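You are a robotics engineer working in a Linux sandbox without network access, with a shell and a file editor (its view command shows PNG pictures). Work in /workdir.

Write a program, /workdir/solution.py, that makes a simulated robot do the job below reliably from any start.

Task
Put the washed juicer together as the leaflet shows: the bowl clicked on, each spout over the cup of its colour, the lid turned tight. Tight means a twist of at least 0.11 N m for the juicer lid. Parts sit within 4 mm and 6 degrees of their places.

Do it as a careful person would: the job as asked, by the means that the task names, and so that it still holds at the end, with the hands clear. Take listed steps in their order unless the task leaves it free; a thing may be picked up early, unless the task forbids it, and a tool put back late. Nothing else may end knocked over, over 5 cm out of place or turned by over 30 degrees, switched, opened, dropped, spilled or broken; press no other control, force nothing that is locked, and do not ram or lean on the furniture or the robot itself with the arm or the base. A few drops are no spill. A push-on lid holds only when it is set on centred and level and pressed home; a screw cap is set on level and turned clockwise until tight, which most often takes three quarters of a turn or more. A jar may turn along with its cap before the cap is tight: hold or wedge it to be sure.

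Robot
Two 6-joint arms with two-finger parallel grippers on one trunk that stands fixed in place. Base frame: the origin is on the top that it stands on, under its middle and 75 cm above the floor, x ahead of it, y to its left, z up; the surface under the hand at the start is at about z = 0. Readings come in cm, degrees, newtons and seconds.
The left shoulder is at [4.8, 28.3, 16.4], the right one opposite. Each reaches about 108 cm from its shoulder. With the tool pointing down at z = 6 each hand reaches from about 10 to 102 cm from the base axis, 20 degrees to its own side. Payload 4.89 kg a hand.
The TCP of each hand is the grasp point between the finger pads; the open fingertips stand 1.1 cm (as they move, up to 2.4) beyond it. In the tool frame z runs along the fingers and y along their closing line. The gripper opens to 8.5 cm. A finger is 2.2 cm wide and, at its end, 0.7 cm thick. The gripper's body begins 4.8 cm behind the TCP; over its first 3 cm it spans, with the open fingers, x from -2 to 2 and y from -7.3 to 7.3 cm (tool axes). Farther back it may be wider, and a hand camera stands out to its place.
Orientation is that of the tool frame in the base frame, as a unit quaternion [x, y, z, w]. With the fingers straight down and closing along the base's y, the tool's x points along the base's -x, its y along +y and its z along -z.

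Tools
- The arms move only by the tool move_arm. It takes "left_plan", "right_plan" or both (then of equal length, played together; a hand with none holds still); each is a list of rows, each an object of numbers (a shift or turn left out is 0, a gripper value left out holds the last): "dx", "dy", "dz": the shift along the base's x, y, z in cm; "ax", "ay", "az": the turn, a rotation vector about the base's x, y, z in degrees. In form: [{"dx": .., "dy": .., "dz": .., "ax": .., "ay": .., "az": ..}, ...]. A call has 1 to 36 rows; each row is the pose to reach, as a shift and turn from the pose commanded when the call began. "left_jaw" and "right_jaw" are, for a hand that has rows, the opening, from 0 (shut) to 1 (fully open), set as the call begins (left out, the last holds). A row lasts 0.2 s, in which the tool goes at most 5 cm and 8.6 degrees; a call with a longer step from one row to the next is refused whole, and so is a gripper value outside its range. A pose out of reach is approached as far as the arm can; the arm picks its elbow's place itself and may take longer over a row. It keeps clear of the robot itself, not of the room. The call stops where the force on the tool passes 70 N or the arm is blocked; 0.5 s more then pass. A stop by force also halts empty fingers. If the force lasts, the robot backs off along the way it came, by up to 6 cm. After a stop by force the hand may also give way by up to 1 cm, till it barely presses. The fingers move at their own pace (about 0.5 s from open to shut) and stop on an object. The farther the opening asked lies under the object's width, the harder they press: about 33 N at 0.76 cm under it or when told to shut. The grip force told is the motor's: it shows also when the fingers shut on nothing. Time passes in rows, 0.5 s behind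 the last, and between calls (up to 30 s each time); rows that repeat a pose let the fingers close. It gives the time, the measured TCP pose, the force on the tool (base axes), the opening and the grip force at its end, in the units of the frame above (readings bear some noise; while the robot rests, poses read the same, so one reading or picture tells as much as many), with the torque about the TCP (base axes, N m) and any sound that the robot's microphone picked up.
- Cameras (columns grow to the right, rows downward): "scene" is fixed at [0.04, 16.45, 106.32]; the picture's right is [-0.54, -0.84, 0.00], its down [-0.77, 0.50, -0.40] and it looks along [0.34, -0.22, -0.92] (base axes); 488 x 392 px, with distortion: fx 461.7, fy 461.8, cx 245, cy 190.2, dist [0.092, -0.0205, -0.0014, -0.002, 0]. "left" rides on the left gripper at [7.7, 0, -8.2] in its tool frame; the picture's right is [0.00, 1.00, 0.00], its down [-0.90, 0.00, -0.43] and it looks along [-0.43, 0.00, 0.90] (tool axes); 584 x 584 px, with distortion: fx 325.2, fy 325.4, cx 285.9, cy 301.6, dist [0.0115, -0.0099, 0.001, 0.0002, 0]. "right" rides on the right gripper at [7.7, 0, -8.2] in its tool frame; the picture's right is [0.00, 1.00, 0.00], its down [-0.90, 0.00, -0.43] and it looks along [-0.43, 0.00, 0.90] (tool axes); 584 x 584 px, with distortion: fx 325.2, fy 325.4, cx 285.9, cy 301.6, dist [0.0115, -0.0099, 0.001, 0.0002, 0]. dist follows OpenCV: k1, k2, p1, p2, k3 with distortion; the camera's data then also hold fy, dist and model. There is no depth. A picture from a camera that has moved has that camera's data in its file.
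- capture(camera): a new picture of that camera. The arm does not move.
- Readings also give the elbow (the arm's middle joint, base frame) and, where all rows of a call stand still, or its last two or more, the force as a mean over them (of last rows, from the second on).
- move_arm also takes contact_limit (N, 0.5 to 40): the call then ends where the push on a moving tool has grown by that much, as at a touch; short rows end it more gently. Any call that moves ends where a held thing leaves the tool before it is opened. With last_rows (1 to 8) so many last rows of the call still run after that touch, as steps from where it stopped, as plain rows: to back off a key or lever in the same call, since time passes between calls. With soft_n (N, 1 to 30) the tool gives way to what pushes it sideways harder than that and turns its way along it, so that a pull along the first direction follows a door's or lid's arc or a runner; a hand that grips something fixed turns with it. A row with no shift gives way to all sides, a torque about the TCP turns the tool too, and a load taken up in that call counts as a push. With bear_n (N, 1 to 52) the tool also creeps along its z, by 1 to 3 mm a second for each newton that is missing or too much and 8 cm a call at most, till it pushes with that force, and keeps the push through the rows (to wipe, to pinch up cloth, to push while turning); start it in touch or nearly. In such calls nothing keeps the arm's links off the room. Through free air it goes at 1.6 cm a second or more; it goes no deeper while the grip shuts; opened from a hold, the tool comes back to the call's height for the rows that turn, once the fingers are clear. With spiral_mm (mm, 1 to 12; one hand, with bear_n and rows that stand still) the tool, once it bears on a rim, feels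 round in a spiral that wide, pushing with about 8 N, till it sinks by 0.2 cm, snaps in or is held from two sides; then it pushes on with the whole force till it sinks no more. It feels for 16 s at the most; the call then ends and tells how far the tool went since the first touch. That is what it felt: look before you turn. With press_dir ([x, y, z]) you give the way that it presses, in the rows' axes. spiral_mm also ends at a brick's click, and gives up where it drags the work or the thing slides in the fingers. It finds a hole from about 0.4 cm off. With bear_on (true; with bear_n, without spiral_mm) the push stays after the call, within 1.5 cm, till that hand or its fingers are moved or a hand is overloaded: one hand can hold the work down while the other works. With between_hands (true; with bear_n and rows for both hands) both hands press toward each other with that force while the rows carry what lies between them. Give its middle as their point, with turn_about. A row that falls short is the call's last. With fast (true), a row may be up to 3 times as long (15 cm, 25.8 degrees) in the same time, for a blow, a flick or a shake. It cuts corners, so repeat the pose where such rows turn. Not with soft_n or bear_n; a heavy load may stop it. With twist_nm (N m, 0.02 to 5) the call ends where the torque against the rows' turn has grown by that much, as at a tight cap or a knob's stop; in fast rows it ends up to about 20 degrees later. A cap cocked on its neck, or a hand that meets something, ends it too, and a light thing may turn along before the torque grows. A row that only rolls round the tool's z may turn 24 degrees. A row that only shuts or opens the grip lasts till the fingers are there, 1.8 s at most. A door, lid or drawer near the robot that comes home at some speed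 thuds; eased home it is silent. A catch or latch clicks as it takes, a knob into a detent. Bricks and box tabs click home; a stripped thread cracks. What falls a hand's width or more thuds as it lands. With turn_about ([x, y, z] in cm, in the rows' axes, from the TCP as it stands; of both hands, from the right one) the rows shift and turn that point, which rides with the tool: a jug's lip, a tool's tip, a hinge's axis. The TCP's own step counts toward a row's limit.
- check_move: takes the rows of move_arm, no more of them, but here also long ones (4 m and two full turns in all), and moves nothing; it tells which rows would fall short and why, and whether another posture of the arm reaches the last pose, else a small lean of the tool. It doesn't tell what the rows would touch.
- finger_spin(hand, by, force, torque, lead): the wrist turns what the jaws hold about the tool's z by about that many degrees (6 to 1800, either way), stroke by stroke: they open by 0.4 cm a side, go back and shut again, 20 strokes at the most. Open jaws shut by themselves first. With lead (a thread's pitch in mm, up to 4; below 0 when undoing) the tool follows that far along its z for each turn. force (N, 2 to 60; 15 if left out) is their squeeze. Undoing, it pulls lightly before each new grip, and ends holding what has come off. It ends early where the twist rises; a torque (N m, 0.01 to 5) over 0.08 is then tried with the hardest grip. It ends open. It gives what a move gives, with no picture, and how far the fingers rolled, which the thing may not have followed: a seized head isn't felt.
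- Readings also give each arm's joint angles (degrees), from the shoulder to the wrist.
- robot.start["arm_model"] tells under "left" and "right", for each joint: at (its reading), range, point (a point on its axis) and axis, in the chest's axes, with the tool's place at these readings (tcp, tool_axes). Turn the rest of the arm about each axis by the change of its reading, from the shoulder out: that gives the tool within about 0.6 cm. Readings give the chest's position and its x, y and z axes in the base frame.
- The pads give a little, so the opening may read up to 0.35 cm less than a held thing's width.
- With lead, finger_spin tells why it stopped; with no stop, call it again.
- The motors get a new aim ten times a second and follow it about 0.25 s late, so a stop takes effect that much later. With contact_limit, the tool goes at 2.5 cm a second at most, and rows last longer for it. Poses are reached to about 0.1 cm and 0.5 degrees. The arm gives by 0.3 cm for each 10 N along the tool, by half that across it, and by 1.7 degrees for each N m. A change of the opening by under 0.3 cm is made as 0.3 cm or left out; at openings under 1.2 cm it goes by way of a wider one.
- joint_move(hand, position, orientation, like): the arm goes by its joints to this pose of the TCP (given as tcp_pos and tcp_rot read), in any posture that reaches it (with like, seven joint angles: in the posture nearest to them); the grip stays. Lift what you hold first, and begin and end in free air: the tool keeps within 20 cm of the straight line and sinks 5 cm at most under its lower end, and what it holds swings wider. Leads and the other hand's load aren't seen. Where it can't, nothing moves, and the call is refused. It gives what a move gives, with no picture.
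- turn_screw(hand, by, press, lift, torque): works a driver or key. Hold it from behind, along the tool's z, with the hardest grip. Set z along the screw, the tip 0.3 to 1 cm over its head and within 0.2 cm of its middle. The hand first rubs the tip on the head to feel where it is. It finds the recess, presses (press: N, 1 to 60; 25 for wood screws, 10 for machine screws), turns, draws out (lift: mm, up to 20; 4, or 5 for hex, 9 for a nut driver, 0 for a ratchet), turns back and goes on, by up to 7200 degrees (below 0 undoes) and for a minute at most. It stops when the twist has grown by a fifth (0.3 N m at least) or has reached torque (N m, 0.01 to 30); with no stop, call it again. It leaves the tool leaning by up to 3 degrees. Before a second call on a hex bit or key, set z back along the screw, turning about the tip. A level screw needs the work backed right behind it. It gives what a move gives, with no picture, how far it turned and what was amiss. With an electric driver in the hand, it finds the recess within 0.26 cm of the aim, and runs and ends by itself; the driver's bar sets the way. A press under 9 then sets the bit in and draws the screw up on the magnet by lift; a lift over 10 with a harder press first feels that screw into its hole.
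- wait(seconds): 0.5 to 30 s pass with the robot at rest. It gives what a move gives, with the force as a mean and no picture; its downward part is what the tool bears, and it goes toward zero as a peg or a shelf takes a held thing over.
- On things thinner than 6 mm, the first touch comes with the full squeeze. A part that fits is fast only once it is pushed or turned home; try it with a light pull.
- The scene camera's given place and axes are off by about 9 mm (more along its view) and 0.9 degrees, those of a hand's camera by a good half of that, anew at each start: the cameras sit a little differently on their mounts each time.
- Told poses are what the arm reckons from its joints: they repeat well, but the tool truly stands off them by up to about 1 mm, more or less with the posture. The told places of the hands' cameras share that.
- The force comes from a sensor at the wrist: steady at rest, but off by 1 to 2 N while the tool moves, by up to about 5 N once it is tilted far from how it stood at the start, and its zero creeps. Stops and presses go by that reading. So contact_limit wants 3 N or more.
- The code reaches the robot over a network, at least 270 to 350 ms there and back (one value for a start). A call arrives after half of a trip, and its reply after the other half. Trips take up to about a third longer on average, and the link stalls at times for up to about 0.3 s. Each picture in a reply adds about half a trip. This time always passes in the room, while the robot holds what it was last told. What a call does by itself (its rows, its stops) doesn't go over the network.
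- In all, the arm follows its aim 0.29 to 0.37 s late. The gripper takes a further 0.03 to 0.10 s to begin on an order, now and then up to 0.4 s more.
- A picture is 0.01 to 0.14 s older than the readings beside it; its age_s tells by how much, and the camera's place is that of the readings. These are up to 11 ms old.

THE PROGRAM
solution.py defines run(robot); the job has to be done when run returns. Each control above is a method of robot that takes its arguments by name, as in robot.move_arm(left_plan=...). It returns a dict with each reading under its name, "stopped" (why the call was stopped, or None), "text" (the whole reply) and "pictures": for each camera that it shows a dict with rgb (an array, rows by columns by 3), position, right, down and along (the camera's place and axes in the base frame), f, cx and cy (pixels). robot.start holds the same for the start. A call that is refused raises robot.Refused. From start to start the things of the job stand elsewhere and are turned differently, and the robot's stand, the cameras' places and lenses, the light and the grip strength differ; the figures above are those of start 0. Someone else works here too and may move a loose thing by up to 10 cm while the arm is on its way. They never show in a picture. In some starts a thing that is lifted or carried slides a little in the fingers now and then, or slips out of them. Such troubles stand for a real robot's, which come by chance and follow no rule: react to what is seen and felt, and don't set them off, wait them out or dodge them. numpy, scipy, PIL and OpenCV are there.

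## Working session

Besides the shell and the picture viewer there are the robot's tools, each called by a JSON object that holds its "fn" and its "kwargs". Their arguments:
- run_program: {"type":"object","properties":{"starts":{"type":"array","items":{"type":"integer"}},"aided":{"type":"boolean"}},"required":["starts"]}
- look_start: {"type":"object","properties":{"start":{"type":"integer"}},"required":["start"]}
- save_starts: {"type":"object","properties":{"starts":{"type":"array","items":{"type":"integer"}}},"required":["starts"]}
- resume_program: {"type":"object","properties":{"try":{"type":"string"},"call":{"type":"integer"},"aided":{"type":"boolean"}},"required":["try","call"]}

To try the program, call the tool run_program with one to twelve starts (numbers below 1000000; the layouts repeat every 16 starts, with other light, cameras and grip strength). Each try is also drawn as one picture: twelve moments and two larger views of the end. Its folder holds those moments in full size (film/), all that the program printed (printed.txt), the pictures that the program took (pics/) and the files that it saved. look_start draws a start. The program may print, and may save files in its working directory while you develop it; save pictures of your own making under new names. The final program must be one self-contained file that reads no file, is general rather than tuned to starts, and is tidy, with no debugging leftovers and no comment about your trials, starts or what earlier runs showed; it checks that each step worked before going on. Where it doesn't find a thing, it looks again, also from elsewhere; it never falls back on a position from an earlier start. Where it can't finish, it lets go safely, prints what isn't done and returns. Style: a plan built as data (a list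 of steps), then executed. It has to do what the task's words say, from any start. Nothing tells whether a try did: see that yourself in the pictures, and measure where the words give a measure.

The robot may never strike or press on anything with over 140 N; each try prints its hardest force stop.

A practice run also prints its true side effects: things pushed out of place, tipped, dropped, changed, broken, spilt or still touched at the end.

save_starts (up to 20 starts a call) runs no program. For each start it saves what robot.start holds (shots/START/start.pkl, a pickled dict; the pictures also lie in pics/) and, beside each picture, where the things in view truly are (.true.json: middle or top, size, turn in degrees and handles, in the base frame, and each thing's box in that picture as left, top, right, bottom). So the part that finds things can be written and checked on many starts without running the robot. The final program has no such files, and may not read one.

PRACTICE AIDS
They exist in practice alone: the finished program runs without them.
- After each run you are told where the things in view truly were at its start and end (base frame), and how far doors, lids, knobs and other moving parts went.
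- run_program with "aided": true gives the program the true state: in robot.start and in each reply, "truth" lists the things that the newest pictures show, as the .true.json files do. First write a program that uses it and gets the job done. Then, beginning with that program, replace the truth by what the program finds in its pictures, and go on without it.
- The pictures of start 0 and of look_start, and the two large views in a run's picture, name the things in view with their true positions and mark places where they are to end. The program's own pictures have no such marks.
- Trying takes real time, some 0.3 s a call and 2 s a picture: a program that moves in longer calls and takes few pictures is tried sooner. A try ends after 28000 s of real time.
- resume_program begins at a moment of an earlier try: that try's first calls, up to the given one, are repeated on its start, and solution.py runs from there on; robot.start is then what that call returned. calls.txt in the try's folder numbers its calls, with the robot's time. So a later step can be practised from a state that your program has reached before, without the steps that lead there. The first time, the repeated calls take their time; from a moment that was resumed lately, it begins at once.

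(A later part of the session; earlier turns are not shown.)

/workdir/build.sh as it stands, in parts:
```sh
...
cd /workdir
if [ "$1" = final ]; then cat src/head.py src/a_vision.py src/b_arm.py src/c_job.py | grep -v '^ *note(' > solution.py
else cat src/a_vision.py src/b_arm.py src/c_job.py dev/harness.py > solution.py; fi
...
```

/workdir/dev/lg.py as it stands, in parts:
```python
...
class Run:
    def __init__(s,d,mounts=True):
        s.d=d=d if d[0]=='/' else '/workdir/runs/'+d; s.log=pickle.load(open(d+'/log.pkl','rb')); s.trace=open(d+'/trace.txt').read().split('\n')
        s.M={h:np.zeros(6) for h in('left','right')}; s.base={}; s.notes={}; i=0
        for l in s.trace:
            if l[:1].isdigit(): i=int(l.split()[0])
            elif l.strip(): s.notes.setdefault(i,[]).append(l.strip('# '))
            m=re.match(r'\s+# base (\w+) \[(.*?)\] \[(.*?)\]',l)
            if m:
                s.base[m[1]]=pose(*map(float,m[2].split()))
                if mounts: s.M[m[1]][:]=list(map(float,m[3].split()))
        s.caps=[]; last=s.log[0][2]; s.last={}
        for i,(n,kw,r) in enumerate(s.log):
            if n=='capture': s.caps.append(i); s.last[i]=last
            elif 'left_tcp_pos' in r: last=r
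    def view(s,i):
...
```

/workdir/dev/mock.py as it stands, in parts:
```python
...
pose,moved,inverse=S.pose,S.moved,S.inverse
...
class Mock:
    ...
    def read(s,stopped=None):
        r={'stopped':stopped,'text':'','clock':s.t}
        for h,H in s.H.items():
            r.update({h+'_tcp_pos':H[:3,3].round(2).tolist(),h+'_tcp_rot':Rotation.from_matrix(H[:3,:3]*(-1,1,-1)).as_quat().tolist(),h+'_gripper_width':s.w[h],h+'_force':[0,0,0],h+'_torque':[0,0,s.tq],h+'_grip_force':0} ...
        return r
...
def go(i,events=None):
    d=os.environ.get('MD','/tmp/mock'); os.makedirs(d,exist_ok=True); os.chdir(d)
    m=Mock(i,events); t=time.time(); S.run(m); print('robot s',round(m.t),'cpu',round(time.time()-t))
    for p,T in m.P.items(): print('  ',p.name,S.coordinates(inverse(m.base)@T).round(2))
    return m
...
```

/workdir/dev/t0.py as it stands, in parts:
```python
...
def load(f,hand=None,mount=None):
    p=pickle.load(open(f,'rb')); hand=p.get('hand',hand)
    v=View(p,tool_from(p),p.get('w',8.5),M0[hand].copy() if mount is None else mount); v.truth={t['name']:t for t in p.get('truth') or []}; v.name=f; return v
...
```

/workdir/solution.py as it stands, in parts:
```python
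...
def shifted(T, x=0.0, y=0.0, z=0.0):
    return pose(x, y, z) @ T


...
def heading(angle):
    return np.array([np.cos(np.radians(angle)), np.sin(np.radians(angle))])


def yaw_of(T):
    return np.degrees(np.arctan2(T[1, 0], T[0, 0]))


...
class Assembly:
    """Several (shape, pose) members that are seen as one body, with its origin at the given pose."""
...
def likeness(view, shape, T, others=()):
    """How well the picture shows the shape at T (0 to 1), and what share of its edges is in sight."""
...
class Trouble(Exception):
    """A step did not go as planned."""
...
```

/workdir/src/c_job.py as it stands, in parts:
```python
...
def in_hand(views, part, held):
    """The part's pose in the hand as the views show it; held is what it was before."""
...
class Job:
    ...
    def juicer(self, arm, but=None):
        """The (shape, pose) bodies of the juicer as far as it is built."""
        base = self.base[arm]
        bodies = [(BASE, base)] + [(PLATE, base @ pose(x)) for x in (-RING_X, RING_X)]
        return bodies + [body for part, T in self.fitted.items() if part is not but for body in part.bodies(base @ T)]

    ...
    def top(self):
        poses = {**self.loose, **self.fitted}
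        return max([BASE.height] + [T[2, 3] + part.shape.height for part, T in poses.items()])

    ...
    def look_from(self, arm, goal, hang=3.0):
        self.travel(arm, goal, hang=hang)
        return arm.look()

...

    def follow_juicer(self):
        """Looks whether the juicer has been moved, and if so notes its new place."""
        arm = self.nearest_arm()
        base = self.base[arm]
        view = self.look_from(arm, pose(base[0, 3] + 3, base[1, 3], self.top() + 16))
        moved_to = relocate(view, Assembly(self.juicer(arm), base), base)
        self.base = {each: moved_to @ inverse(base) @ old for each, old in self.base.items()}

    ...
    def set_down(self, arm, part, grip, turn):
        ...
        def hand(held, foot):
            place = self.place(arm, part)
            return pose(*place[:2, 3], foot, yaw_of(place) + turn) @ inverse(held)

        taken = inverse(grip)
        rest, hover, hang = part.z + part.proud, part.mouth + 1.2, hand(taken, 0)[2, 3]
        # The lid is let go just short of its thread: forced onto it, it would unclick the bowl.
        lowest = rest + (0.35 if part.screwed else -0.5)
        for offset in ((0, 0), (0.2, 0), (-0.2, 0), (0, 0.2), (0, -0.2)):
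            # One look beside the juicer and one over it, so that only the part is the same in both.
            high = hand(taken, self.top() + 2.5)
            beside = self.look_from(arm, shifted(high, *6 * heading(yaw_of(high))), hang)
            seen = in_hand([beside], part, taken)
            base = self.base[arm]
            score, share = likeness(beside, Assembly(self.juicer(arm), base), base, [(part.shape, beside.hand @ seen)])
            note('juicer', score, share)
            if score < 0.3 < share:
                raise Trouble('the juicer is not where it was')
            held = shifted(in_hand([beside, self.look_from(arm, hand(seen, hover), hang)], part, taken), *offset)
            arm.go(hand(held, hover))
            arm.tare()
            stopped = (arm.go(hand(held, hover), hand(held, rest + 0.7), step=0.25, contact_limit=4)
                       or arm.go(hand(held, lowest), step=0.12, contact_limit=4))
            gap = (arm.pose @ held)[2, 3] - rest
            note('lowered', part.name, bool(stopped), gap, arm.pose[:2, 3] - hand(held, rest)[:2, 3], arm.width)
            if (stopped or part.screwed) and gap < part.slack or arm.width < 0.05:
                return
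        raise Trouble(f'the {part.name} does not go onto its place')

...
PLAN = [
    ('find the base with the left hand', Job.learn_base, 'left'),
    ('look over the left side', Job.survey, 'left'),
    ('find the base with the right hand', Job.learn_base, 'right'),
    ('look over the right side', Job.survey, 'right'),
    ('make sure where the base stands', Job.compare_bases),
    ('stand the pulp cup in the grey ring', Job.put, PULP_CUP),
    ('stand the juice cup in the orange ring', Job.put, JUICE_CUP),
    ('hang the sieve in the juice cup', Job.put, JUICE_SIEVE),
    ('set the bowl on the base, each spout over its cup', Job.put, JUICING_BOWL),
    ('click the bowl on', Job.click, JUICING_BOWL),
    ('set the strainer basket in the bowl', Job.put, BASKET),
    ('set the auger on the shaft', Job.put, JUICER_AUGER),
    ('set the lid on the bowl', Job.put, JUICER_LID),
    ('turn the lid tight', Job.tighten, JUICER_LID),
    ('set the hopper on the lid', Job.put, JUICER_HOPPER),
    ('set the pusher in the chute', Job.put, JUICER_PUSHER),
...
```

```bash
cd /workdir; grep -n "def set_down" -A 32 src/c_job.py; python3 - <<'E'
p='src/c_job.py'; s=open(p).read()
a=s.index("            high = hand(taken, self.top() + 2.5)\n"); b=s.index("            arm.go(hand(held, hover))\n")
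s=s[:a]+'''            high = hand(taken, self.top() + 2.5)
            goal, views = shifted(high, *6 * heading(yaw_of(high))), []
            for _ in range(2):
                views.append(self.look_from(arm, goal, hang))
                held = in_hand(views, part, taken)
                self.expect_juicer(arm, views[-1], (part.shape, views[-1].hand @ held))
                goal = hand(held, hover)
            held = shifted(held, *offset)
'''+s[b:]
s=s.replace('''    def follow_juicer(self):''','''    def expect_juicer(self, arm, view, load):
        """Makes sure that the view shows the juicer at its place, as far as the (shape, pose) load doesn't hide it."""
        base = self.base[arm]
        score, share = likeness(view, Assembly(self.juicer(arm), base), base, [load])
        note('juicer', score, share)
        if score < 0.3 and share > 0.2:
            raise Trouble('the juicer is not where it was')

    def follow_juicer(self):''')
open(p,'w').write(s)
import pickle
sc={72:('look over the left side',(5,-4,8),True),73:('stand the pulp cup in the grey ring',(-6,6,12),False),74:('hang the sieve in the juice cup',(2,2,-6),False),
77:('set the bowl on the base, each spout over its cup',(0.5,-0.4,0),False),79:('set the strainer basket in the bowl',(-3,7,-15),False),82:('set the lid on the bowl',(1.5,1.5,4),False),
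83:('stand the juice cup in the orange ring',(0.3,0.3,2),False),84:('set the hopper on the lid',(4,-8,10),False)}
T={tuple(pickle.load(open(f'runs/025_start{k}/log.pkl','rb'))[0][2]['left_tcp_pos']):v for k,v in sc.items()}
assert len(T)==len(sc)
open('dev/inject.py','w').write(f'''
_SC={T!r}
_run=run
def run(robot):
    name,(dx,dy,da),_=_SC[tuple(robot.start['left_tcp_pos'])]
    def corrupt(job):
        print('corrupting before',name,dx,dy,da)
        job.base={{a:shifted(T,dx,dy)@pose(yaw=da) for a,T in job.base.items()}}
    PLAN.insert([s[0] for s in PLAN].index(name),('corrupt',corrupt))
    _run(robot)
''')
E
./build.sh && (cd dev; timeout 500 python3 mock.py 3 | tail -12); cat dev/inject.py >> solution.py; python3 -m py_compile solution.py; grep -n "def set_down" -A 30 src/c_job.py
```

```text
319:    def set_down(self, arm, part, grip, turn):
320-        """Lowers the held part onto its place."""
321-        def hand(held, foot):
322-            place = self.place(arm, part)
323-            return pose(*place[:2, 3], foot, yaw_of(place) + turn) @ inverse(held)
324-
325-        taken = inverse(grip)
326-        rest, hover, hang = part.z + part.proud, part.mouth + 1.2, hand(taken, 0)[2, 3]
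327-        # The lid is let go just short of its thread: forced onto it, it would unclick the bowl.
328-        lowest = rest + (0.35 if part.screwed else -0.5)
329-        for offset in ((0, 0), (0.2, 0), (-0.2, 0), (0, 0.2), (0, -0.2)):
330-            # One look beside the juicer and one over it, so that only the part is the same in both.
331-            high = hand(taken, self.top() + 2.5)
332-            beside = self.look_from(arm, shifted(high, *6 * heading(yaw_of(high))), hang)
333-            seen = in_hand([beside], part, taken)
334-            base = self.base[arm]
335-            score, share = likeness(beside, Assembly(self.juicer(arm), base), base, [(part.shape, beside.hand @ seen)])
336-            note('juicer', score, share)
337-            if score < 0.3 < share:
338-                raise Trouble('the juicer is not where it was')
339-            held = shifted(in_hand([beside, self.look_from(arm, hand(seen, hover), hang)], part, taken), *offset)
340-            arm.go(hand(held, hover))
341-            arm.tare()
342-            stopped = (arm.go(hand(held, hover), hand(held, rest + 0.7), step=0.25, contact_limit=4)
343-                       or arm.go(hand(held, lowest), step=0.12, contact_limit=4))
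344-            gap = (arm.pose @ held)[2, 3] - rest
345-            note('lowered', part.name, bool(stopped), gap, arm.pose[:2, 3] - hand(held, rest)[:2, 3], arm.width)
346-            if (stopped or part.screwed) and gap < part.slack or arm.width < 0.05:
347-                return
348-        raise Trouble(f'the {part.name} does not go onto its place')
349-
350-    def put_back(self):
351-        """Puts a held part back where it was taken, and frees the fingers."""
1183 solution.py
The juicer is put together.
robot s 468 cpu 27
   pulp cup [-9.790e+00  6.000e-02  7.000e-01  8.793e+01  0.000e+00  0.000e+00]
   juice cup [ 9.8000e+00  3.0000e-02  7.0000e-01 -1.2907e+02  0.0000e+00  0.0000e+00]
   sieve [9.840e+00 2.000e-02 5.800e+00 8.793e+01 0.000e+00 0.000e+00]
   bowl [-0.03 -0.01  8.    0.02  0.    0.  ]
   strainer basket [ 0.000e+00  6.000e-02  9.400e+00 -6.607e+01  0.000e+00  0.000e+00]
   auger [-3.000e-02 -4.000e-02  9.400e+00  8.904e+01  0.000e+00  0.000e+00]
   lid [ 4.000e-02 -7.000e-02  1.470e+01 -9.207e+01  0.000e+00  0.000e+00]
   hopper [ 0.   -0.05 20.9  38.05  0.    0.  ]
   pusher [-3.000e-02 -5.000e-02  1.745e+01  8.904e+01  0.000e+00  0.000e+00]
327:    def set_down(self, arm, part, grip, turn):
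328-        """Lowers the held part onto its place."""
329-        def hand(held, foot):
330-            place = self.place(arm, part)
331-            return pose(*place[:2, 3], foot, yaw_of(place) + turn) @ inverse(held)
332-
333-        taken = inverse(grip)
334-        rest, hover, hang = part.z + part.proud, part.mouth + 1.2, hand(taken, 0)[2, 3]
335-        # The lid is let go just short of its thread: forced onto it, it would unclick the bowl.
336-        lowest = rest + (0.35 if part.screwed else -0.5)
337-        for offset in ((0, 0), (0.2, 0), (-0.2, 0), (0, 0.2), (0, -0.2)):
338-            # One look beside the juicer and one over it, so that only the part is the same in both.
339-            high = hand(taken, self.top() + 2.5)
340-            goal, views = shifted(high, *6 * heading(yaw_of(high))), []
341-            for _ in range(2):
342-                views.append(self.look_from(arm, goal, hang))
343-                held = in_hand(views, part, taken)
344-                self.expect_juicer(arm, views[-1], (part.shape, views[-1].hand @ held))
345-                goal = hand(held, hover)
346-            held = shifted(held, *offset)
347-            arm.go(hand(held, hover))
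348-            arm.tare()
349-            stopped = (arm.go(hand(held, hover), hand(held, rest + 0.7), step=0.25, contact_limit=4)
350-                       or arm.go(hand(held, lowest), step=0.12, contact_limit=4))
351-            gap = (arm.pose @ held)[2, 3] - rest
352-            note('lowered', part.name, bool(stopped), gap, arm.pose[:2, 3] - hand(held, rest)[:2, 3], arm.width)
353-            if (stopped or part.screwed) and gap < part.slack or arm.width < 0.05:
354-                return
355-        raise Trouble(f'the {part.name} does not go onto its place')
356-
357-    def put_back(self):
```

{"fn": "run_program", "kwargs": {"starts": [72,73,74,77,79,82,83,84], "aided": true}}

```text
start 72: the program ran to its end; ended at 601 s after 308 calls; force stops 0; side effects: none; picture: runs/029_start72/film.png
truly, at the start (base frame, cm): juicer base middle [39.5, -6.2, 5.5], turned -93.0 degrees; juice cup middle [28.5, -30.3, 3.4], turned 126.0 degrees; pulp cup middle [45.8, -44.1, 3.4], turned -90.0 degrees; juice sieve middle [36.6, -42.6, 1.4], turned -90.0 degrees; hopper middle [30.0, 32.1, 2.1], turned -67.0 degrees; strainer basket middle [25.4, -42.4, 4.1], turned -90.0 degrees; auger middle [32.3, 14.9, 4.1], turned -90.0 degrees; pusher middle [23.3, 16.4, 4.4], turned -90.0 degrees; juicing bowl middle [45.4, 22.3, 4.2], turned 101.0 degrees; juicer lid middle [43.1, -29.8, 4.2], turned -90.0 degrees; square bowl middle [53.6, 47.2, 17.1], turned -75.0 degrees; juicer leaflet middle [61.8, -36.6, 13.3], turned -90.0 degrees; square bowl middle [62.7, 28.2, 2.2], turned -129.0 degrees; teal tray middle [34.8, 22.4, 0.6], turned -90.0 degrees; wire rack middle [58.3, 54.7, 8.6], turned -87.0 degrees; square bowl middle [62.0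, 60.3, 17.1], turned -78.0 degrees
truly, at the end (base frame, cm): juicer base middle [39.5, -6.2, 5.5], turned -93.0 degrees; juice cup middle [38.9, -16.0, 3.7], turned -161.0 degrees; pulp cup middle [40.0, 3.6, 3.7], turned -18.0 degrees; juice sieve middle [38.9, -16.0, 6.8], turned -28.0 degrees; hopper middle [39.4, -6.2, 22.5], turned -75.0 degrees; pusher middle [39.5, -6.3, 21.4], turned -98.0 degrees; juicing bowl middle [39.5, -6.2, 11.8], turned -93.0 degrees; juicer lid middle [39.5, -6.2, 18.5], turned 86.0 degrees; square bowl middle [53.6, 47.2, 17.1], turned -75.0 degrees; blue tray middle [34.8, -35.6, 0.6], turned -90.0 degrees; wire rack middle [58.3, 54.7, 8.6], turned -87.0 degrees; square bowl middle [62.0, 60.3, 17.1], turned -78.0 degrees; juicer leaflet middle [61.8, -36.6, 13.3], turned -90.0 degrees; teal tray middle [34.8, 22.4, 0.6], turned -90.0 degrees
corrupting before look over the left side 5 -4 8
Trouble: the hands found the base at different places.
The juicer is put together.

start 73: the program ran to its end; ended at 605 s after 320 calls; force stops 0; side effects: none; picture: runs/029_start73/film.png
truly, at the start (base frame, cm): juicer base middle [38.3, 3.3, 5.5], turned 90.0 degrees; juice cup middle [31.2, -18.1, 3.4], turned 95.0 degrees; pulp cup middle [47.1, -32.1, 3.4], turned 86.0 degrees; juice sieve middle [36.4, -32.4, 1.4], turned -91.0 degrees; hopper middle [25.7, 38.7, 2.1], turned -85.0 degrees; strainer basket middle [23.9, -28.3, 4.1], turned -80.0 degrees; auger middle [33.3, 25.0, 4.1], turned -85.0 degrees; pusher middle [24.2, 25.7, 4.4], turned -85.0 degrees; juicing bowl middle [46.3, 39.4, 4.2], turned 3.0 degrees; juicer lid middle [43.2, -19.8, 4.2], turned -91.0 degrees; square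 bowl middle [54.6, 58.2, 17.1], turned -78.0 degrees; square bowl middle [63.7, 40.3, 2.2], turned -84.0 degrees; juicer leaflet middle [61.8, -26.6, 13.3], turned -90.0 degrees; wire rack middle [59.6, 65.4, 8.6], turned -90.0 degrees; square bowl middle [63.6, 70.9, 17.1], turned -81.0 degrees; blue tray middle [34.7, -25.4, 0.6], turned -91.0 degrees
truly, at the end (base frame, cm): juicer base middle [38.3, 3.3, 5.5], turned 90.0 degrees; juice cup middle [38.4, 13.1, 3.7], turned 170.0 degrees; pulp cup middle [38.2, -6.5, 3.7], turned 161.0 degrees; juice sieve middle [38.4, 13.1, 6.8], turned -32.0 degrees; hopper middle [38.2, 3.3, 22.5], turned -134.0 degrees; pusher middle [38.2, 3.3, 21.4], turned -86.0 degrees; juicing bowl middle [38.3, 3.3, 11.8], turned 89.0 degrees; juicer lid middle [38.3, 3.3, 18.5], turned 86.0 degrees; teal tray middle [35.3, 32.7, 0.6], turned -85.0 degrees; blue tray middle [34.7, -25.4, 0.6], turned -91.0 degrees; juicer leaflet middle [61.8, -26.6, 13.3], turned -90.0 degrees; wire rack middle [59.6, 65.4, 8.6], turned -90.0 degrees
corrupting before stand the pulp cup in the grey ring -6 6 12
Trouble: the juicer is not where it was.
Trouble: the lid is not where it was.
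The juicer is put together.

start 74: the program ran to its end; ended at 810 s after 455 calls; force stops 0; side effects: none; picture: runs/029_start74/film.png
truly, at the start (base frame, cm): juicer base middle [32.0, 14.0, 5.5], turned -10.0 degrees; juice cup middle [27.9, -12.6, 3.4], turned 112.0 degrees; pulp cup middle [45.7, -30.3, 3.4], turned -90.0 degrees; juice sieve middle [36.5, -28.8, 1.4], turned -90.0 degrees; hopper middle [22.7, 42.3, 2.1], turned 115.0 degrees; strainer basket middle [25.3, -28.7, 4.1], turned -90.0 degrees; auger middle [32.3, 29.9, 4.1], turned -90.0 degrees; pusher middle [23.3, 31.4, 4.4], turned -90.0 degrees; juicing bowl middle [43.3, 37.3, 4.2], turned -90.0 degrees; juicer lid middle [42.9, -16.0, 4.2], turned -90.0 degrees; square bowl middle [54.5, 62.0, 17.1], turned -78.0 degrees; square bowl middle [54.0, 75.1, 17.2], turned -96.0 degrees; wire rack middle [59.6, 69.3, 8.6], turned -90.0 degrees; square bowl middle [63.5, 74.7, 17.1], turned -81.0 degrees; juicer leaflet middle [61.9, -23.5, 13.3], turned -90.0 degrees; blue tray middle [34.7, -21.8, 0.6], turned -90.0 degrees
truly, at the end (base frame, cm): juicer base middle [32.0, 14.0, 5.5], turned -10.0 degrees; juice cup middle [41.7, 12.2, 3.7], turned 116.0 degrees; pulp cup middle [22.3, 15.7, 3.7], turned -86.0 degrees; juice sieve middle [41.6, 12.1, 6.8], turned -86.0 degrees; hopper middle [32.1, 14.1, 22.5], turned 179.0 degrees; pusher middle [32.1, 14.0, 21.4], turned -80.0 degrees; juicing bowl middle [32.0, 14.0, 11.8], turned -11.0 degrees; juicer lid middle [32.0, 14.0, 18.5], turned 95.0 degrees; square bowl middle [54.5, 62.0, 17.1], turned -78.0 degrees; teal tray middle [34.8, 37.4, 0.6], turned -90.0 degrees; blue tray middle [34.7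, -21.9, 0.6], turned -90.0 degrees; juicer leaflet middle [61.9, -23.5, 13.3], turned -90.0 degrees
corrupting before hang the sieve in the juice cup 2 2 -6
Trouble: the juicer is not where it was.
Trouble: the hopper did not come up.
Trouble: the hopper slips in the fingers.
Trouble: the hopper has shifted.
Trouble: the hopper has shifted.
Trouble: the fingers missed the hopper.
The juicer is put together.

start 77: the program ran to its end; ended at 865 s after 481 calls; force stops 0; side effects: none; picture: runs/029_start77/film.png
truly, at the start (base frame, cm): juicer base middle [33.9, -2.2, 5.5], turned -33.0 degrees; juice cup middle [22.3, -21.1, 3.4], turned 116.0 degrees; pulp cup middle [44.0, -40.2, 3.4], turned 97.0 degrees; juice sieve middle [36.6, -37.6, 1.4], turned -90.0 degrees; hopper middle [28.0, 33.8, 2.1], turned -137.0 degrees; strainer basket middle [23.6, -38.1, 4.1], turned -94.0 degrees; auger middle [32.3, 19.9, 4.1], turned -90.0 degrees; pusher middle [23.3, 21.4, 4.4], turned -90.0 degrees; juicing bowl middle [43.3, 27.4, 4.2], turned -90.0 degrees; juicer lid middle [43.1, -24.8, 4.2], turned -90.0 degrees; square bowl middle [52.9, 51.4, 17.1], turned -77.0 degrees; square bowl middle [62.7, 32.5, 2.2], turned -84.0 degrees; teal tray middle [34.8, 27.4, 0.6], turned -90.0 degrees; juicer leaflet middle [61.8, -31.6, 13.3], turned -90.0 degrees; wire rack middle [57.9, 58.7, 8.6], turned -89.0 degrees; blue tray middle [34.8, -30.6, 0.6], turned -90.0 degrees
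truly, at the end (base frame, cm): juicer base middle [33.9, -2.2, 5.5], turned -33.0 degrees; juice cup middle [42.1, -7.7, 3.7], turned 97.0 degrees; pulp cup middle [25.7, 3.1, 3.7], turned 79.0 degrees; juice sieve middle [42.1, -7.7, 6.8], turned -93.0 degrees; hopper middle [28.0, 33.8, 2.1], turned -137.0 degrees; strainer basket middle [23.6, -38.1, 4.1], turned -94.0 degrees; auger middle [32.3, 19.9, 4.1], turned -90.0 degrees; pusher middle [23.3, 21.4, 4.4], turned -90.0 degrees; juicing bowl middle [44.2, 27.3, 4.2], turned -83.0 degrees; juicer lid middle [43.1, -24.8, 4.2], turned -90.0 degrees; square bowl middle [52.9, 51.4, 17.1], turned -77.0 degrees; blue tray middle [34.8, -30.6, 0.6], turned -90.0 degrees; teal tray middle [34.8, 27.4, 0.6], turned -90.0 degrees; wire rack middle [57.9, 58.7, 8.6], turned -89.0 degrees; juicer leaflet middle [61.8, -31.6, 13.3], turned -90.0 degrees
corrupting before set the bowl on the base, each spout over its cup 0.5 -0.4 0
Trouble: the bowl does not go onto its place.
Trouble: the bowl slips in the fingers.
Trouble: the bowl does not go onto its place.
Trouble: the bowl does not go onto its place.
Trouble: the bowl does not go onto its place.
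Trouble: the bowl does not go onto its place.
Trouble: the bowl does not go onto its place.
Trouble: the bowl does not go onto its place.
Not done: set the bowl on the base, each spout over its cup; click the bowl on; set the strainer basket in the bowl; set the auger on the shaft; set the lid on the bowl; turn the lid tight; set the hopper on the lid; set the pusher in the chute.

start 79: the program ran to its end; ended at 631 s after 360 calls; force stops 0; side effects: none; picture: runs/029_start79/film.png
truly, at the start (base frame, cm): juicer base middle [25.7, 0.8, 5.5], turned 179.0 degrees; juice cup middle [25.8, -16.4, 3.4], turned 40.0 degrees; pulp cup middle [40.8, -34.1, 3.4], turned -90.0 degrees; juice sieve middle [31.6, -32.6, 1.4], turned -90.0 degrees; hopper middle [23.6, 37.9, 2.1], turned -89.0 degrees; strainer basket middle [19.8, -34.2, 4.1], turned 13.0 degrees; auger middle [27.1, 25.4, 4.1], turned -90.0 degrees; pusher middle [18.1, 27.0, 4.4], turned -90.0 degrees; juicing bowl middle [39.5, 38.2, 4.2], turned 15.0 degrees; juicer lid middle [38.1, -19.8, 4.2], turned -90.0 degrees; square bowl middle [47.7, 58.0, 17.1], turned -75.0 degrees; wire rack middle [52.5, 65.4, 8.6], turned -88.0 degrees; square bowl middle [46.6, 71.0, 17.2], turned -93.0 degrees; square bowl middle [56.1, 71.1, 17.1], turned -79.0 degrees; juicer leaflet middle [56.8, -26.2, 13.3], turned -91.0 degrees; square bowl middle [60.3, 39.0, 2.2], turned -86.0 degrees
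truly, at the end (base frame, cm): juicer base middle [25.7, 0.8, 5.5], turned 179.0 degrees; pulp cup middle [35.5, 0.6, 3.7], turned -91.0 degrees; juice sieve middle [16.0, 1.0, 6.8], turned -91.0 degrees; hopper middle [25.8, 0.8, 22.5], turned -63.0 degrees; pusher middle [25.8, 0.8, 21.4], turned -46.0 degrees; juicing bowl middle [25.7, 0.8, 11.8], turned 179.0 degrees; juicer lid middle [25.7, 0.8, 18.5], turned 89.0 degrees; square bowl middle [47.7, 58.0, 17.1], turned -75.0 degrees; teal tray middle [29.7, 32.9, 0.6], turned -90.0 degrees; square bowl middle [46.6, 71.0, 17.2], turned -93.0 degrees; juicer leaflet middle [56.8, -26.2, 13.3], turned -91.0 degrees; blue tray middle [29.8, -25.6, 0.6], turned -90.0 degrees; wire rack middle [52.5, 65.4, 8.6], turned -88.0 degrees; square bowl middle [56.1, 71.1, 17.1], turned -79.0 degrees; square bowl middle [60.3, 39.0, 2.2], turned -86.0 degrees
Trouble: the sieve is not where it was.
corrupting before set the strainer basket in the bowl -3 7 -15
Trouble: the juicer is not where it was.
The juicer is put together.

start 82: the program ran to its end; ended at 564 s after 312 calls; force stops 0; side effects: none; picture: runs/029_start82/film.png
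truly, at the start (base frame, cm): juicer base middle [25.1, 4.1, 5.5], turned -34.0 degrees; juice cup middle [25.9, -19.2, 3.4], turned 21.0 degrees; pulp cup middle [40.5, -31.3, 3.4], turned 88.0 degrees; juice sieve middle [31.6, -32.6, 1.4], turned -90.0 degrees; hopper middle [26.2, 37.4, 2.1], turned 69.0 degrees; strainer basket middle [20.4, -32.4, 4.1], turned -90.0 degrees; auger middle [27.9, 25.0, 4.1], turned -91.0 degrees; pusher middle [18.9, 26.6, 4.4], turned -91.0 degrees; juicing bowl middle [39.0, 32.3, 4.2], turned -91.0 degrees; juicer lid middle [38.1, -19.8, 4.2], turned -90.0 degrees; square bowl middle [50.0, 57.1, 17.1], turned -78.0 degrees; square bowl middle [49.5, 70.1, 17.2], turned -96.0 degrees; wire rack middle [55.0, 64.4, 8.6], turned -90.0 degrees; square bowl middle [59.0, 69.8, 17.1], turned -81.0 degrees; juicer leaflet middle [56.8, -26.6, 13.3], turned -90.0 degrees; square bowl middle [58.3, 40.8, 2.2], turned -88.0 degrees
truly, at the end (base frame, cm): juicer base middle [25.1, 4.1, 5.5], turned -35.0 degrees; juice cup middle [33.2, -1.3, 3.7], turned 2.0 degrees; pulp cup middle [17.1, 9.8, 3.7], turned 65.0 degrees; juice sieve middle [33.2, -1.3, 6.8], turned -95.0 degrees; hopper middle [25.2, 4.1, 22.5], turned 32.0 degrees; pusher middle [25.1, 4.2, 21.4], turned -141.0 degrees; juicing bowl middle [25.2, 4.1, 11.8], turned -35.0 degrees; juicer lid middle [25.1, 4.1, 18.5], turned 85.0 degrees; square bowl middle [50.0, 57.1, 17.1], turned -78.0 degrees; teal tray middle [30.5, 32.5, 0.6], turned -91.0 degrees; square bowl middle [49.5, 70.1, 17.2], turned -96.0 degrees; juicer leaflet middle [56.8, -26.6, 13.3], turned -90.0 degrees; blue tray middle [29.8, -25.6, 0.6], turned -90.0 degrees; wire rack middle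 [55.0, 64.4, 8.6], turned -90.0 degrees; square bowl middle [58.3, 40.8, 2.2], turned -88.0 degrees; square bowl middle [59.0, 69.8, 17.1], turned -81.0 degrees
corrupting before set the lid on the bowl 1.5 1.5 4
Trouble: the juicer is not where it was.
The juicer is put together.

start 83: the program ran to its end; ended at 732 s after 406 calls; force stops 0; side effects: none; picture: runs/029_start83/film.png
truly, at the start (base frame, cm): juicer base middle [39.5, -0.6, 5.5], turned -180.0 degrees; juice cup middle [29.6, -22.3, 3.4], turned 51.0 degrees; pulp cup middle [45.4, -39.4, 3.4], turned -92.0 degrees; juice sieve middle [36.3, -37.7, 1.4], turned -92.0 degrees; hopper middle [22.2, 35.2, 2.1], turned -82.0 degrees; strainer basket middle [25.4, -35.8, 4.1], turned 84.0 degrees; auger middle [31.7, 20.3, 4.1], turned -91.0 degrees; pusher middle [22.8, 22.0, 4.4], turned -91.0 degrees; juicing bowl middle [42.8, 27.6, 4.2], turned -91.0 degrees; juicer lid middle [43.2, -25.1, 4.2], turned -92.0 degrees; square bowl middle [52.8, 53.1, 17.1], turned -81.0 degrees; wire rack middle [58.3, 60.0, 8.6], turned -93.0 degrees; square bowl middle [62.5, 65.3, 17.1], turned -85.0 degrees; square bowl middle [53.1, 66.2, 17.2], turned -99.0 degrees; square bowl middle [61.2, 31.5, 2.2], turned -100.0 degrees; juicer leaflet middle [61.8, -31.6, 13.3], turned -90.0 degrees
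truly, at the end (base frame, cm): juicer base middle [39.5, -0.6, 5.5], turned -180.0 degrees; juice cup middle [29.9, -0.7, 3.7], turned 53.0 degrees; pulp cup middle [49.3, -0.7, 3.7], turned -92.0 degrees; juice sieve middle [29.9, -0.7, 6.8], turned -90.0 degrees; hopper middle [22.1, 35.2, 2.1], turned -82.0 degrees; strainer basket middle [25.4, -35.8, 4.1], turned 84.0 degrees; auger middle [31.7, 20.3, 4.1], turned -91.0 degrees; pusher middle [22.8, 22.0, 4.4], turned -91.0 degrees; juicing bowl middle [39.4, -0.6, 11.9], turned -178.0 degrees; juicer lid middle [43.2, -25.1, 4.2], turned -92.0 degrees; square bowl middle [52.8, 53.1, 17.1], turned -81.0 degrees; square bowl middle [53.1, 66.2, 17.2], turned -99.0 degrees; blue tray middle [34.7, -30.6, 0.6], turned -92.0 degrees; teal tray middle [34.3, 27.8, 0.6], turned -91.0 degrees; wire rack middle [58.3, 60.0, 8.6], turned -93.0 degrees; juicer leaflet middle [61.8, -31.6, 13.3], turned -90.0 degrees
corrupting before stand the juice cup in the orange ring 0.3 0.3 2
Trouble: the bowl does not go onto its place.
Trouble: the bowl does not go onto its place.
Trouble: the bowl is not home.
Trouble: the bowl is not home.
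Trouble: the bowl is not home.
Trouble: the bowl is not home.
Trouble: the bowl is not home.
Trouble: the bowl is not home.
Not done: set the bowl on the base, each spout over its cup; click the bowl on; set the strainer basket in the bowl; set the auger on the shaft; set the lid on the bowl; turn the lid tight; set the hopper on the lid; set the pusher in the chute.

start 84: the program ran to its end; ended at 585 s after 316 calls; force stops 0; side effects: none; picture: runs/029_start84/film.png
truly, at the start (base frame, cm): juicer base middle [42.5, -2.9, 5.5], turned -11.0 degrees; juice cup middle [31.6, -25.2, 3.4], turned 79.0 degrees; pulp cup middle [45.1, -44.1, 3.4], turned -92.0 degrees; juice sieve middle [36.4, -41.3, 1.4], turned -26.0 degrees; hopper middle [27.1, 32.0, 2.1], turned -113.0 degrees; strainer basket middle [24.8, -41.8, 4.1], turned -92.0 degrees; auger middle [32.3, 14.9, 4.1], turned -90.0 degrees; pusher middle [23.3, 16.4, 4.4], turned -90.0 degrees; juicing bowl middle [43.3, 22.3, 4.2], turned -90.0 degrees; juicer lid middle [42.8, -29.7, 4.2], turned -92.0 degrees; square bowl middle [53.3, 46.7, 17.1], turned -79.0 degrees; wire rack middle [58.6, 53.8, 8.6], turned -91.0 degrees; square bowl middle [62.7, 59.2, 17.1], turned -83.0 degrees; square bowl middle [53.2, 59.7, 17.2], turned -97.0 degrees; square bowl middle [62.1, 26.3, 2.2], turned -108.0 degrees; teal tray middle [34.8, 22.4, 0.6], turned -90.0 degrees
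truly, at the end (base frame, cm): juicer base middle [42.5, -2.9, 5.5], turned -11.0 degrees; juice cup middle [52.2, -4.7, 3.7], turned 83.0 degrees; pulp cup middle [32.9, -1.0, 3.7], turned -86.0 degrees; juice sieve middle [52.2, -4.7, 6.8], turned -21.0 degrees; hopper middle [42.6, -3.0, 22.5], turned -111.0 degrees; pusher middle [42.6, -2.9, 21.4], turned -85.0 degrees; juicing bowl middle [42.6, -2.9, 11.8], turned -10.0 degrees; juicer lid middle [42.5, -2.9, 18.5], turned 93.0 degrees; square bowl middle [53.3, 46.7, 17.1], turned -79.0 degrees; square bowl middle [53.2, 59.7, 17.2], turned -97.0 degrees; blue tray middle [34.4, -35.3, 0.6], turned -92.0 degrees; wire rack middle [58.6, 53.8, 8.6], turned -91.0 degrees; square bowl middle [62.7, 59.2, 17.1], turned -83.0 degrees; juicer leaflet middle [61.8, -36.6, 13.3], turned -90.0 degrees; teal tray middle [34.8, 22.4, 0.6], turned -90.0 degrees
corrupting before set the hopper on the lid 4 -8 10
Trouble: the juicer is not where it was.
The juicer is put together.
```

```bash
cd /workdir/runs; n=$(grep -n "grip hopper" 029_start74/trace.txt | head -1 | cut -d: -f1); sed -n "$n,\$p" 029_start74/trace.txt | grep -v "capture\|check_move\|reconsider 0.[5-9]. 0.[5-9]. \[ *-\?0\.[0 ]" | sed 's/ T=\[[^]]*\]//; s/stopped in row/STOP/' | cut -c1-170 | head -120
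```

```text
   # grip hopper left 8.53 20 -1 [0, 15] 9
289 t=557.7 l p=[23.31, 37.65, 8.33] yaw=-0.0 F=[0.2, 0.0, 0.5] w=1.48 {'left_jaw': 0.18} 
   # confirm hopper 0.85 [22.53 42.16  0.43  0.    0.    0.  ] [-0.03  0.08]
291 t=559.4 l p=[23.39, 37.8, 8.22] yaw=0.1 F=[0.4, 0.2, 1.0] w=1.48 {} 
292 t=562.1 l p=[23.32, 37.77, 5.28] yaw=0.0 F=[0.2, -1.0, 0.6] w=1.48 {'contact_limit': 5} 
   # confirm hopper 0.78 [22.55 42.2   0.42  0.    0.    0.  ] [0.01 0.04]
294 t=564.7 l p=[23.36, 37.77, 5.35] yaw=0.0 F=[0.6, -0.8, 2.3] w=0.44 {'left_jaw': 0.0} 
   # shut 0.44
295 t=568.8 l p=[23.36, 37.73, 13.01] yaw=0.0 F=[0.1, 0.4, 0.1] w=0.0 {'contact_limit': 15} STOP 16 (left hand): the held thing left the tool; the commanded pose is now t
## Trouble: the hopper did not come up.
296 t=570.8 l p=[23.36, 37.73, 13.05] yaw=0.0 F=[0.0, 0.1, 0.0] w=1.48 {'left_jaw': 0.18} 
297 t=574.4 l p=[34.77, 14.03, 38.15] yaw=-0.1 F=[-0.8, 0.1, -0.2] w=1.48 {} 
299 t=577.2 l p=[30.98, 25.91, 33.02] yaw=-0.1 F=[0.2, -0.2, 0.3] w=1.48 {} 
301 t=579.8 l p=[35.99, 33.08, 33.05] yaw=0.3 F=[-0.6, -0.6, -0.9] w=1.48 {} 
303 t=582.4 l p=[31.04, 39.92, 32.95] yaw=-0.2 F=[0.2, -0.8, 0.0] w=1.48 {} 
   # hits [('pusher', 0.69, [23.1, 31.2, 0.5]), ('pusher', 0.72, [23.2, 30.2, 0.5])]
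305 t=586.9 l p=[33.02, 12.04, 32.97] yaw=0.3 F=[-0.2, 1.0, -0.1] w=1.48 {} 
307 t=589.7 l p=[30.97, 24.98, 33.03] yaw=-0.3 F=[0.4, -0.9, -0.4] w=1.48 {} 
309 t=592.4 l p=[37.06, 34.09, 33.0] yaw=0.1 F=[0.4, -0.1, -0.1] w=1.48 {} 
311 t=594.9 l p=[31.95, 40.87, 33.01] yaw=0.1 F=[0.1, -0.7, 0.2] w=1.48 {} 
   # hits [('pusher', 0.72, [23.2, 30.2, 0.5]), ('pusher', 0.69, [23.2, 30.2, 0.5])]
313 t=600.1 r p=[32.97, -12.0, 32.94] yaw=-0.1 F=[0.0, -0.5, -0.5] w=6.6 {} 
315 t=602.9 r p=[30.96, -24.96, 33.03] yaw=-0.1 F=[0.1, 0.2, -0.4] w=6.6 {} 
317 t=605.5 r p=[37.07, -34.07, 33.04] yaw=-0.0 F=[-0.4, 0.1, -0.1] w=6.6 {} 
319 t=608.2 r p=[32.0, -40.93, 32.98] yaw=-0.0 F=[0.9, -0.2, -0.1] w=6.6 {} 
   # hits [('pusher', 0.72, [23.2, 30.2, 0.5])]
321 t=613.8 l p=[27.91, 4.08, 32.98] yaw=0.1 F=[0.2, 1.1, -0.4] w=1.48 {} 
323 t=616.7 l p=[42.09, 8.03, 33.01] yaw=-0.5 F=[-0.5, -0.4, 0.2] w=1.48 {} 
325 t=619.8 l p=[43.99, 23.95, 33.01] yaw=-0.0 F=[0.2, 0.0, 0.0] w=1.48 {} 
327 t=623.1 l p=[39.98, 45.04, 32.99] yaw=0.5 F=[0.2, -0.6, -0.2] w=1.48 {} 
   # hits [('pusher', 0.72, [23.2, 30.2, 0.5]), ('hopper', 0.55, [21.7, 38.8, 0.7]), ('pusher', 0.63, [23.2, 30.2, 0.5])]
   # grip hopper left 9.71 20 1 [315, 15] 4
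333 t=630.6 l p=[25.31, 41.25, 8.45] yaw=-45.2 F=[-0.1, 0.4, 0.5] w=1.48 {'left_jaw': 0.18} 
   # confirm hopper 0.75 [21.36 38.67  0.62  0.    0.    0.  ] [-0.33 -0.11]
335 t=632.4 l p=[25.14, 41.24, 8.39] yaw=-45.2 F=[0.3, 0.1, 0.9] w=1.48 {} 
336 t=635.1 l p=[25.02, 41.22, 5.53] yaw=-44.8 F=[-0.2, 0.2, 0.8] w=1.48 {'contact_limit': 5} 
   # confirm hopper 0.62 [21.19 38.86  0.85  0.    0.    0.  ] [-0.17  0.19]
338 t=637.8 l p=[25.02, 41.21, 5.56] yaw=-44.8 F=[0.1, 0.6, 1.8] w=0.44 {'left_jaw': 0.0} 
   # shut 0.44
339 t=642.2 l p=[25.0, 41.17, 13.5] yaw=-45.0 F=[-0.3, 0.5, 0.3] w=0.16 {'contact_limit': 15} 
   # reconsider 0.28 0.69 [ 0.53 -0.13 -0.26 -0.    0.    0.  ]
## Trouble: the hopper slips in the fingers.
341 t=647.0 l p=[25.11, 41.21, 5.63] yaw=-45.2 F=[-0.2, 1.1, 2.9] w=0.16 {'contact_limit': 4} 
342 t=649.0 l p=[25.09, 41.22, 5.51] yaw=-45.2 F=[-0.2, -0.2, 1.2] w=1.48 {'left_jaw': 0.18} 
343 t=653.0 l p=[34.74, 13.85, 38.25] yaw=0.2 F=[-0.4, 0.2, -0.3] w=1.48 {} 
345 t=655.7 l p=[31.04, 26.03, 32.96] yaw=0.2 F=[-0.7, -0.8, 0.5] w=1.48 {} 
347 t=658.5 l p=[36.0, 33.02, 32.96] yaw=-0.3 F=[-1.0, -0.5, -0.3] w=1.48 {} 
349 t=661.0 l p=[31.03, 39.94, 33.02] yaw=0.1 F=[0.3, -0.7, -0.6] w=1.48 {} 
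   # hits [('pusher', 0.72, [23.2, 30.2, 0.5]), ('hopper', 0.69, [22.0, 37.6, 1.0]), ('pusher', 0.72, [23.2, 30.2, 0.5])]
   # grip hopper left 9.49 20 -1 [315, 15] 8
359 t=669.4 l p=[19.4, 33.96, 8.83] yaw=-45.2 F=[0.2, -0.3, 1.4] w=1.48 {'left_jaw': 0.18} 
   # confirm hopper 0.8 [21.65 37.71  0.73  0.    0.    0.  ] [-0.33  0.14]
361 t=671.1 l p=[19.12, 34.03, 8.4] yaw=-45.1 F=[-0.2, 0.5, 1.3] w=1.48 {} 
362 t=673.8 l p=[19.15, 34.03, 5.68] yaw=-44.6 F=[0.0, 0.5, 1.7] w=1.48 {'contact_limit': 5} 
   # confirm hopper 0.66 [22.25 37.82  0.19  0.    0.    0.  ] [0.6  0.11]
## Trouble: the hopper has shifted.
364 t=678.2 l p=[34.76, 14.0, 38.18] yaw=-0.3 F=[-0.6, -0.5, 0.0] w=1.48 {} 
   # grip hopper left 9.45 20 1 [330, 15] 9
375 t=686.0 l p=[25.16, 41.21, 7.99] yaw=-30.0 F=[0.3, 0.2, 0.5] w=1.48 {'left_jaw': 0.18} 
   # confirm hopper 0.74 [21.69 37.38  0.7   0.    0.    0.  ] [-0.57 -0.44]
377 t=687.8 l p=[24.63, 40.74, 8.42] yaw=-29.9 F=[0.5, 0.0, 0.5] w=1.48 {} 
378 t=690.4 l p=[24.6, 40.82, 5.65] yaw=-29.9 F=[0.7, 0.0, 0.7] w=1.48 {'contact_limit': 5} 
   # confirm hopper 0.65 [21.82 37.6   1.01  0.    0.    0.  ] [0.13 0.22]
## Trouble: the hopper has shifted.
380 t=695.0 l p=[34.77, 13.97, 38.18] yaw=0.1 F=[0.6, -0.3, -0.4] w=1.48 {} 
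   # grip hopper left 9.53 20 1 [315, 15] 6
388 t=701.8 l p=[25.45, 40.08, 8.82] yaw=-45.2 F=[0.2, 0.5, 1.7] w=1.48 {'left_jaw': 0.18} 
   # confirm hopper 0.78 [22.06 37.59  1.16  0.    0.    0.  ] [ 0.25 -0.01]
390 t=703.6 l p=[25.83, 40.13, 8.89] yaw=-45.2 F=[-0.5, 0.4, -0.1] w=1.48 {} 
391 t=706.2 l p=[25.69, 40.15, 6.09] yaw=-45.1 F=[0.0, -0.2, 1.3] w=1.48 {'contact_limit': 5} 
   # confirm hopper 0.71 [22.06 37.6   1.2   0.    0.    0.  ] [-0.01  0.01]
393 t=708.8 l p=[25.69, 40.15, 6.09] yaw=-44.6 F=[0.0, 0.3, 1.7] w=0.0 {'left_jaw': 0.0} 
   # shut 0.0
## Trouble: the fingers missed the hopper.
394 t=710.8 l p=[25.69, 40.15, 6.09] yaw=-44.6 F=[-0.2, -0.1, 1.6] w=1.48 {'left_jaw': 0.18} 
395 t=714.9 l p=[34.79, 13.95, 38.24] yaw=-0.2 F=[-0.6, 0.5, -0.4] w=1.48 {} 
397 t=717.6 l p=[31.04, 26.01, 32.95] yaw=0.1 F=[-0.3, -0.1, -0.8] w=1.48 {} 
399 t=720.1 l p=[36.03, 33.01, 33.03] yaw=-0.3 F=[-0.3, -1.1, 0.1] w=1.48 {} 
401 t=722.7 l p=[30.94, 39.97, 32.98] yaw=0.1 F=[0.1, -0.1, -0.5] w=1.48 {} 
   # hits [('pusher', 0.72, [23.2, 30.2, 0.5]), ('hopper', 0.81, [23.0, 37.8, 0.5]), ('pusher', 0.71, [23.2, 30.2, 0.5])]
   # grip hopper left 8.06 10 1 [315, 15] 7
410 t=730.6 l p=[26.37, 40.6, 8.3] yaw=-44.7 F=[-0.5, 0.1, 0.6] w=1.48 {'left_jaw': 0.18} 
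   # confirm hopper 0.88 [22.98 37.92  0.48  0.    0.    0.  ] [0.01 0.15]
412 t=732.3 l p=[26.42, 40.74, 8.18] yaw=-45.2 F=[-0.3, 0.2, 0.6] w=1.48 {} 
413 t=734.9 l p=[26.41, 40.7, 5.4] yaw=-45.2 F=[0.5, 0.7, 0.7] w=1.48 {'contact_limit': 5} 
   # confirm hopper 0.84 [22.99 37.92  0.43  0.    0.    0.  ] [ 0. -0.]
415 t=737.5 l p=[26.41, 40.7, 5.42] yaw=-44.7 F=[0.4, 0.7, 1.4] w=0.4 {'left_jaw': 0.0} 
   # shut 0.4
416 t=741.7 l p=[26.35, 40.76, 13.37] yaw=-45.2 F=[0.1, 0.2, -0.7] w=0.4 {'contact_limit': 15} 
418 t=745.8 l p=[37.8, 18.84, 29.61] yaw=4.6 F=[0.5, 0.8, -0.7] w=0.4 {} 
   # juicer 0.79 0.76
420 t=748.2 l p=[31.99, 18.49, 28.43] yaw=4.7 F=[-0.1, -0.5, 0.7] w=0.4 {} 
   # juicer 0.72 0.7
422 t=750.1 l p=[32.05, 18.39, 28.33] yaw=4.7 F=[-0.1, 0.1, -0.1] w=0.4 {} 
423 t=753.0 l p=[32.0, 18.48, 26.6] yaw=4.8 F=[-0.2, -0.4, 0.4] w=0.4 {'contact_limit': 4} 
424 t=755.8 l p=[32.01, 18.48, 25.86] yaw=4.8 F=[-0.1, -0.8, 0.9] w=0.4 {'contact_limit': 4} STOP 9 (left hand): the force on the tool changed by as much as was asked; th
   # lowered hopper True -0.02 [0.02 0.04] 0.4
425 t=757.8 l p=[32.01, 18.48, 25.86] yaw=4.8 F=[0.0, -0.8, 0.1] w=1.48 {'left_jaw': 0.18} 
426 t=759.5 l p=[35.79, 14.22, 29.71] yaw=4.8 F=[0.0, 0.8, 0.0] w=1.48 {} 
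   # check hopper 0.84 [ 0.05  0.04 20.9   0.    0.    0.  ]
   # grip pusher left 4.95 10 0 [0, 15] 5
433 t=765.7 l p=[23.65, 30.27, 12.89] yaw=0.2 F=[0.1, -0.1, 0.0] w=4.28 {'left_jaw': 0.51} 
   # confirm pusher 0.77 [23.18 30.24  0.43  0.    0.    0.  ] [-0.03  0.03]
435 t=767.5 l p=[23.56, 30.21, 12.87] yaw=-0.3 F=[-0.5, -0.5, 0.7] w=4.28 {} 
436 t=770.8 l p=[23.61, 30.23, 8.86] yaw=0.2 F=[0.4, 0.2, 0.3] w=4.28 {'contact_limit': 5} 
   # confirm pusher 0.77 [23.19 30.28  0.43  0.    0.    0.  ] [0.02 0.03]
438 t=773.3 l p=[23.61, 30.23, 8.87] yaw=0.2 F=[0.3, 0.5, 0.0] w=2.89 {'left_jaw': 0.34} 
439 t=775.3 l p=[23.61, 30.23, 8.87] yaw=0.2 F=[0.2, 0.4, 0.3] w=2.52 {'left_jaw': 0.28} 
440 t=777.3 l p=[23.61, 30.23, 8.87] yaw=0.2 F=[0.2, 0.3, 0.6] w=2.52 {'left_jaw': 0.0} 
   # shut 2.52
441 t=781.7 l p=[23.59, 30.24, 16.85] yaw=-0.1 F=[-0.4, 0.4, -1.1] w=2.52 {'contact_limit': 15} 
443 t=785.7 l p=[38.25, 14.43, 35.14] yaw=4.7 F=[0.1, 0.8, -0.2] w=2.52 {} 
   # juicer 0.75 0.92
445 t=788.1 l p=[32.23, 14.1, 33.75] yaw=4.7 F=[0.4, -0.1, 0.8] w=2.52 {} 
   # juicer 0.78 0.82
447 t=789.8 l p=[32.3, 13.97, 33.65] yaw=4.7 F=[0.1, -0.1, 0.1] w=2.52 {} 
448 t=795.2 l p=[32.25, 13.96, 28.53] yaw=4.7 F=[0.5, 0.3, 0.2] w=2.52 {'contact_limit': 4} 
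449 t=798.0 l p=[32.27, 13.96, 26.44] yaw=4.7 F=[-0.4, -0.6, -0.4] w=2.52 {'contact_limit': 4} 
450 t=800.6 l p=[32.29, 13.95, 25.8] yaw=4.7 F=[-0.5, -0.1, 1.0] w=2.52 {'contact_limit': 4} STOP 8 (left hand): the force on the tool changed by as much as was asked; th
   # lowered pusher True 0.08 [ 0.02 -0.04] 2.52
```

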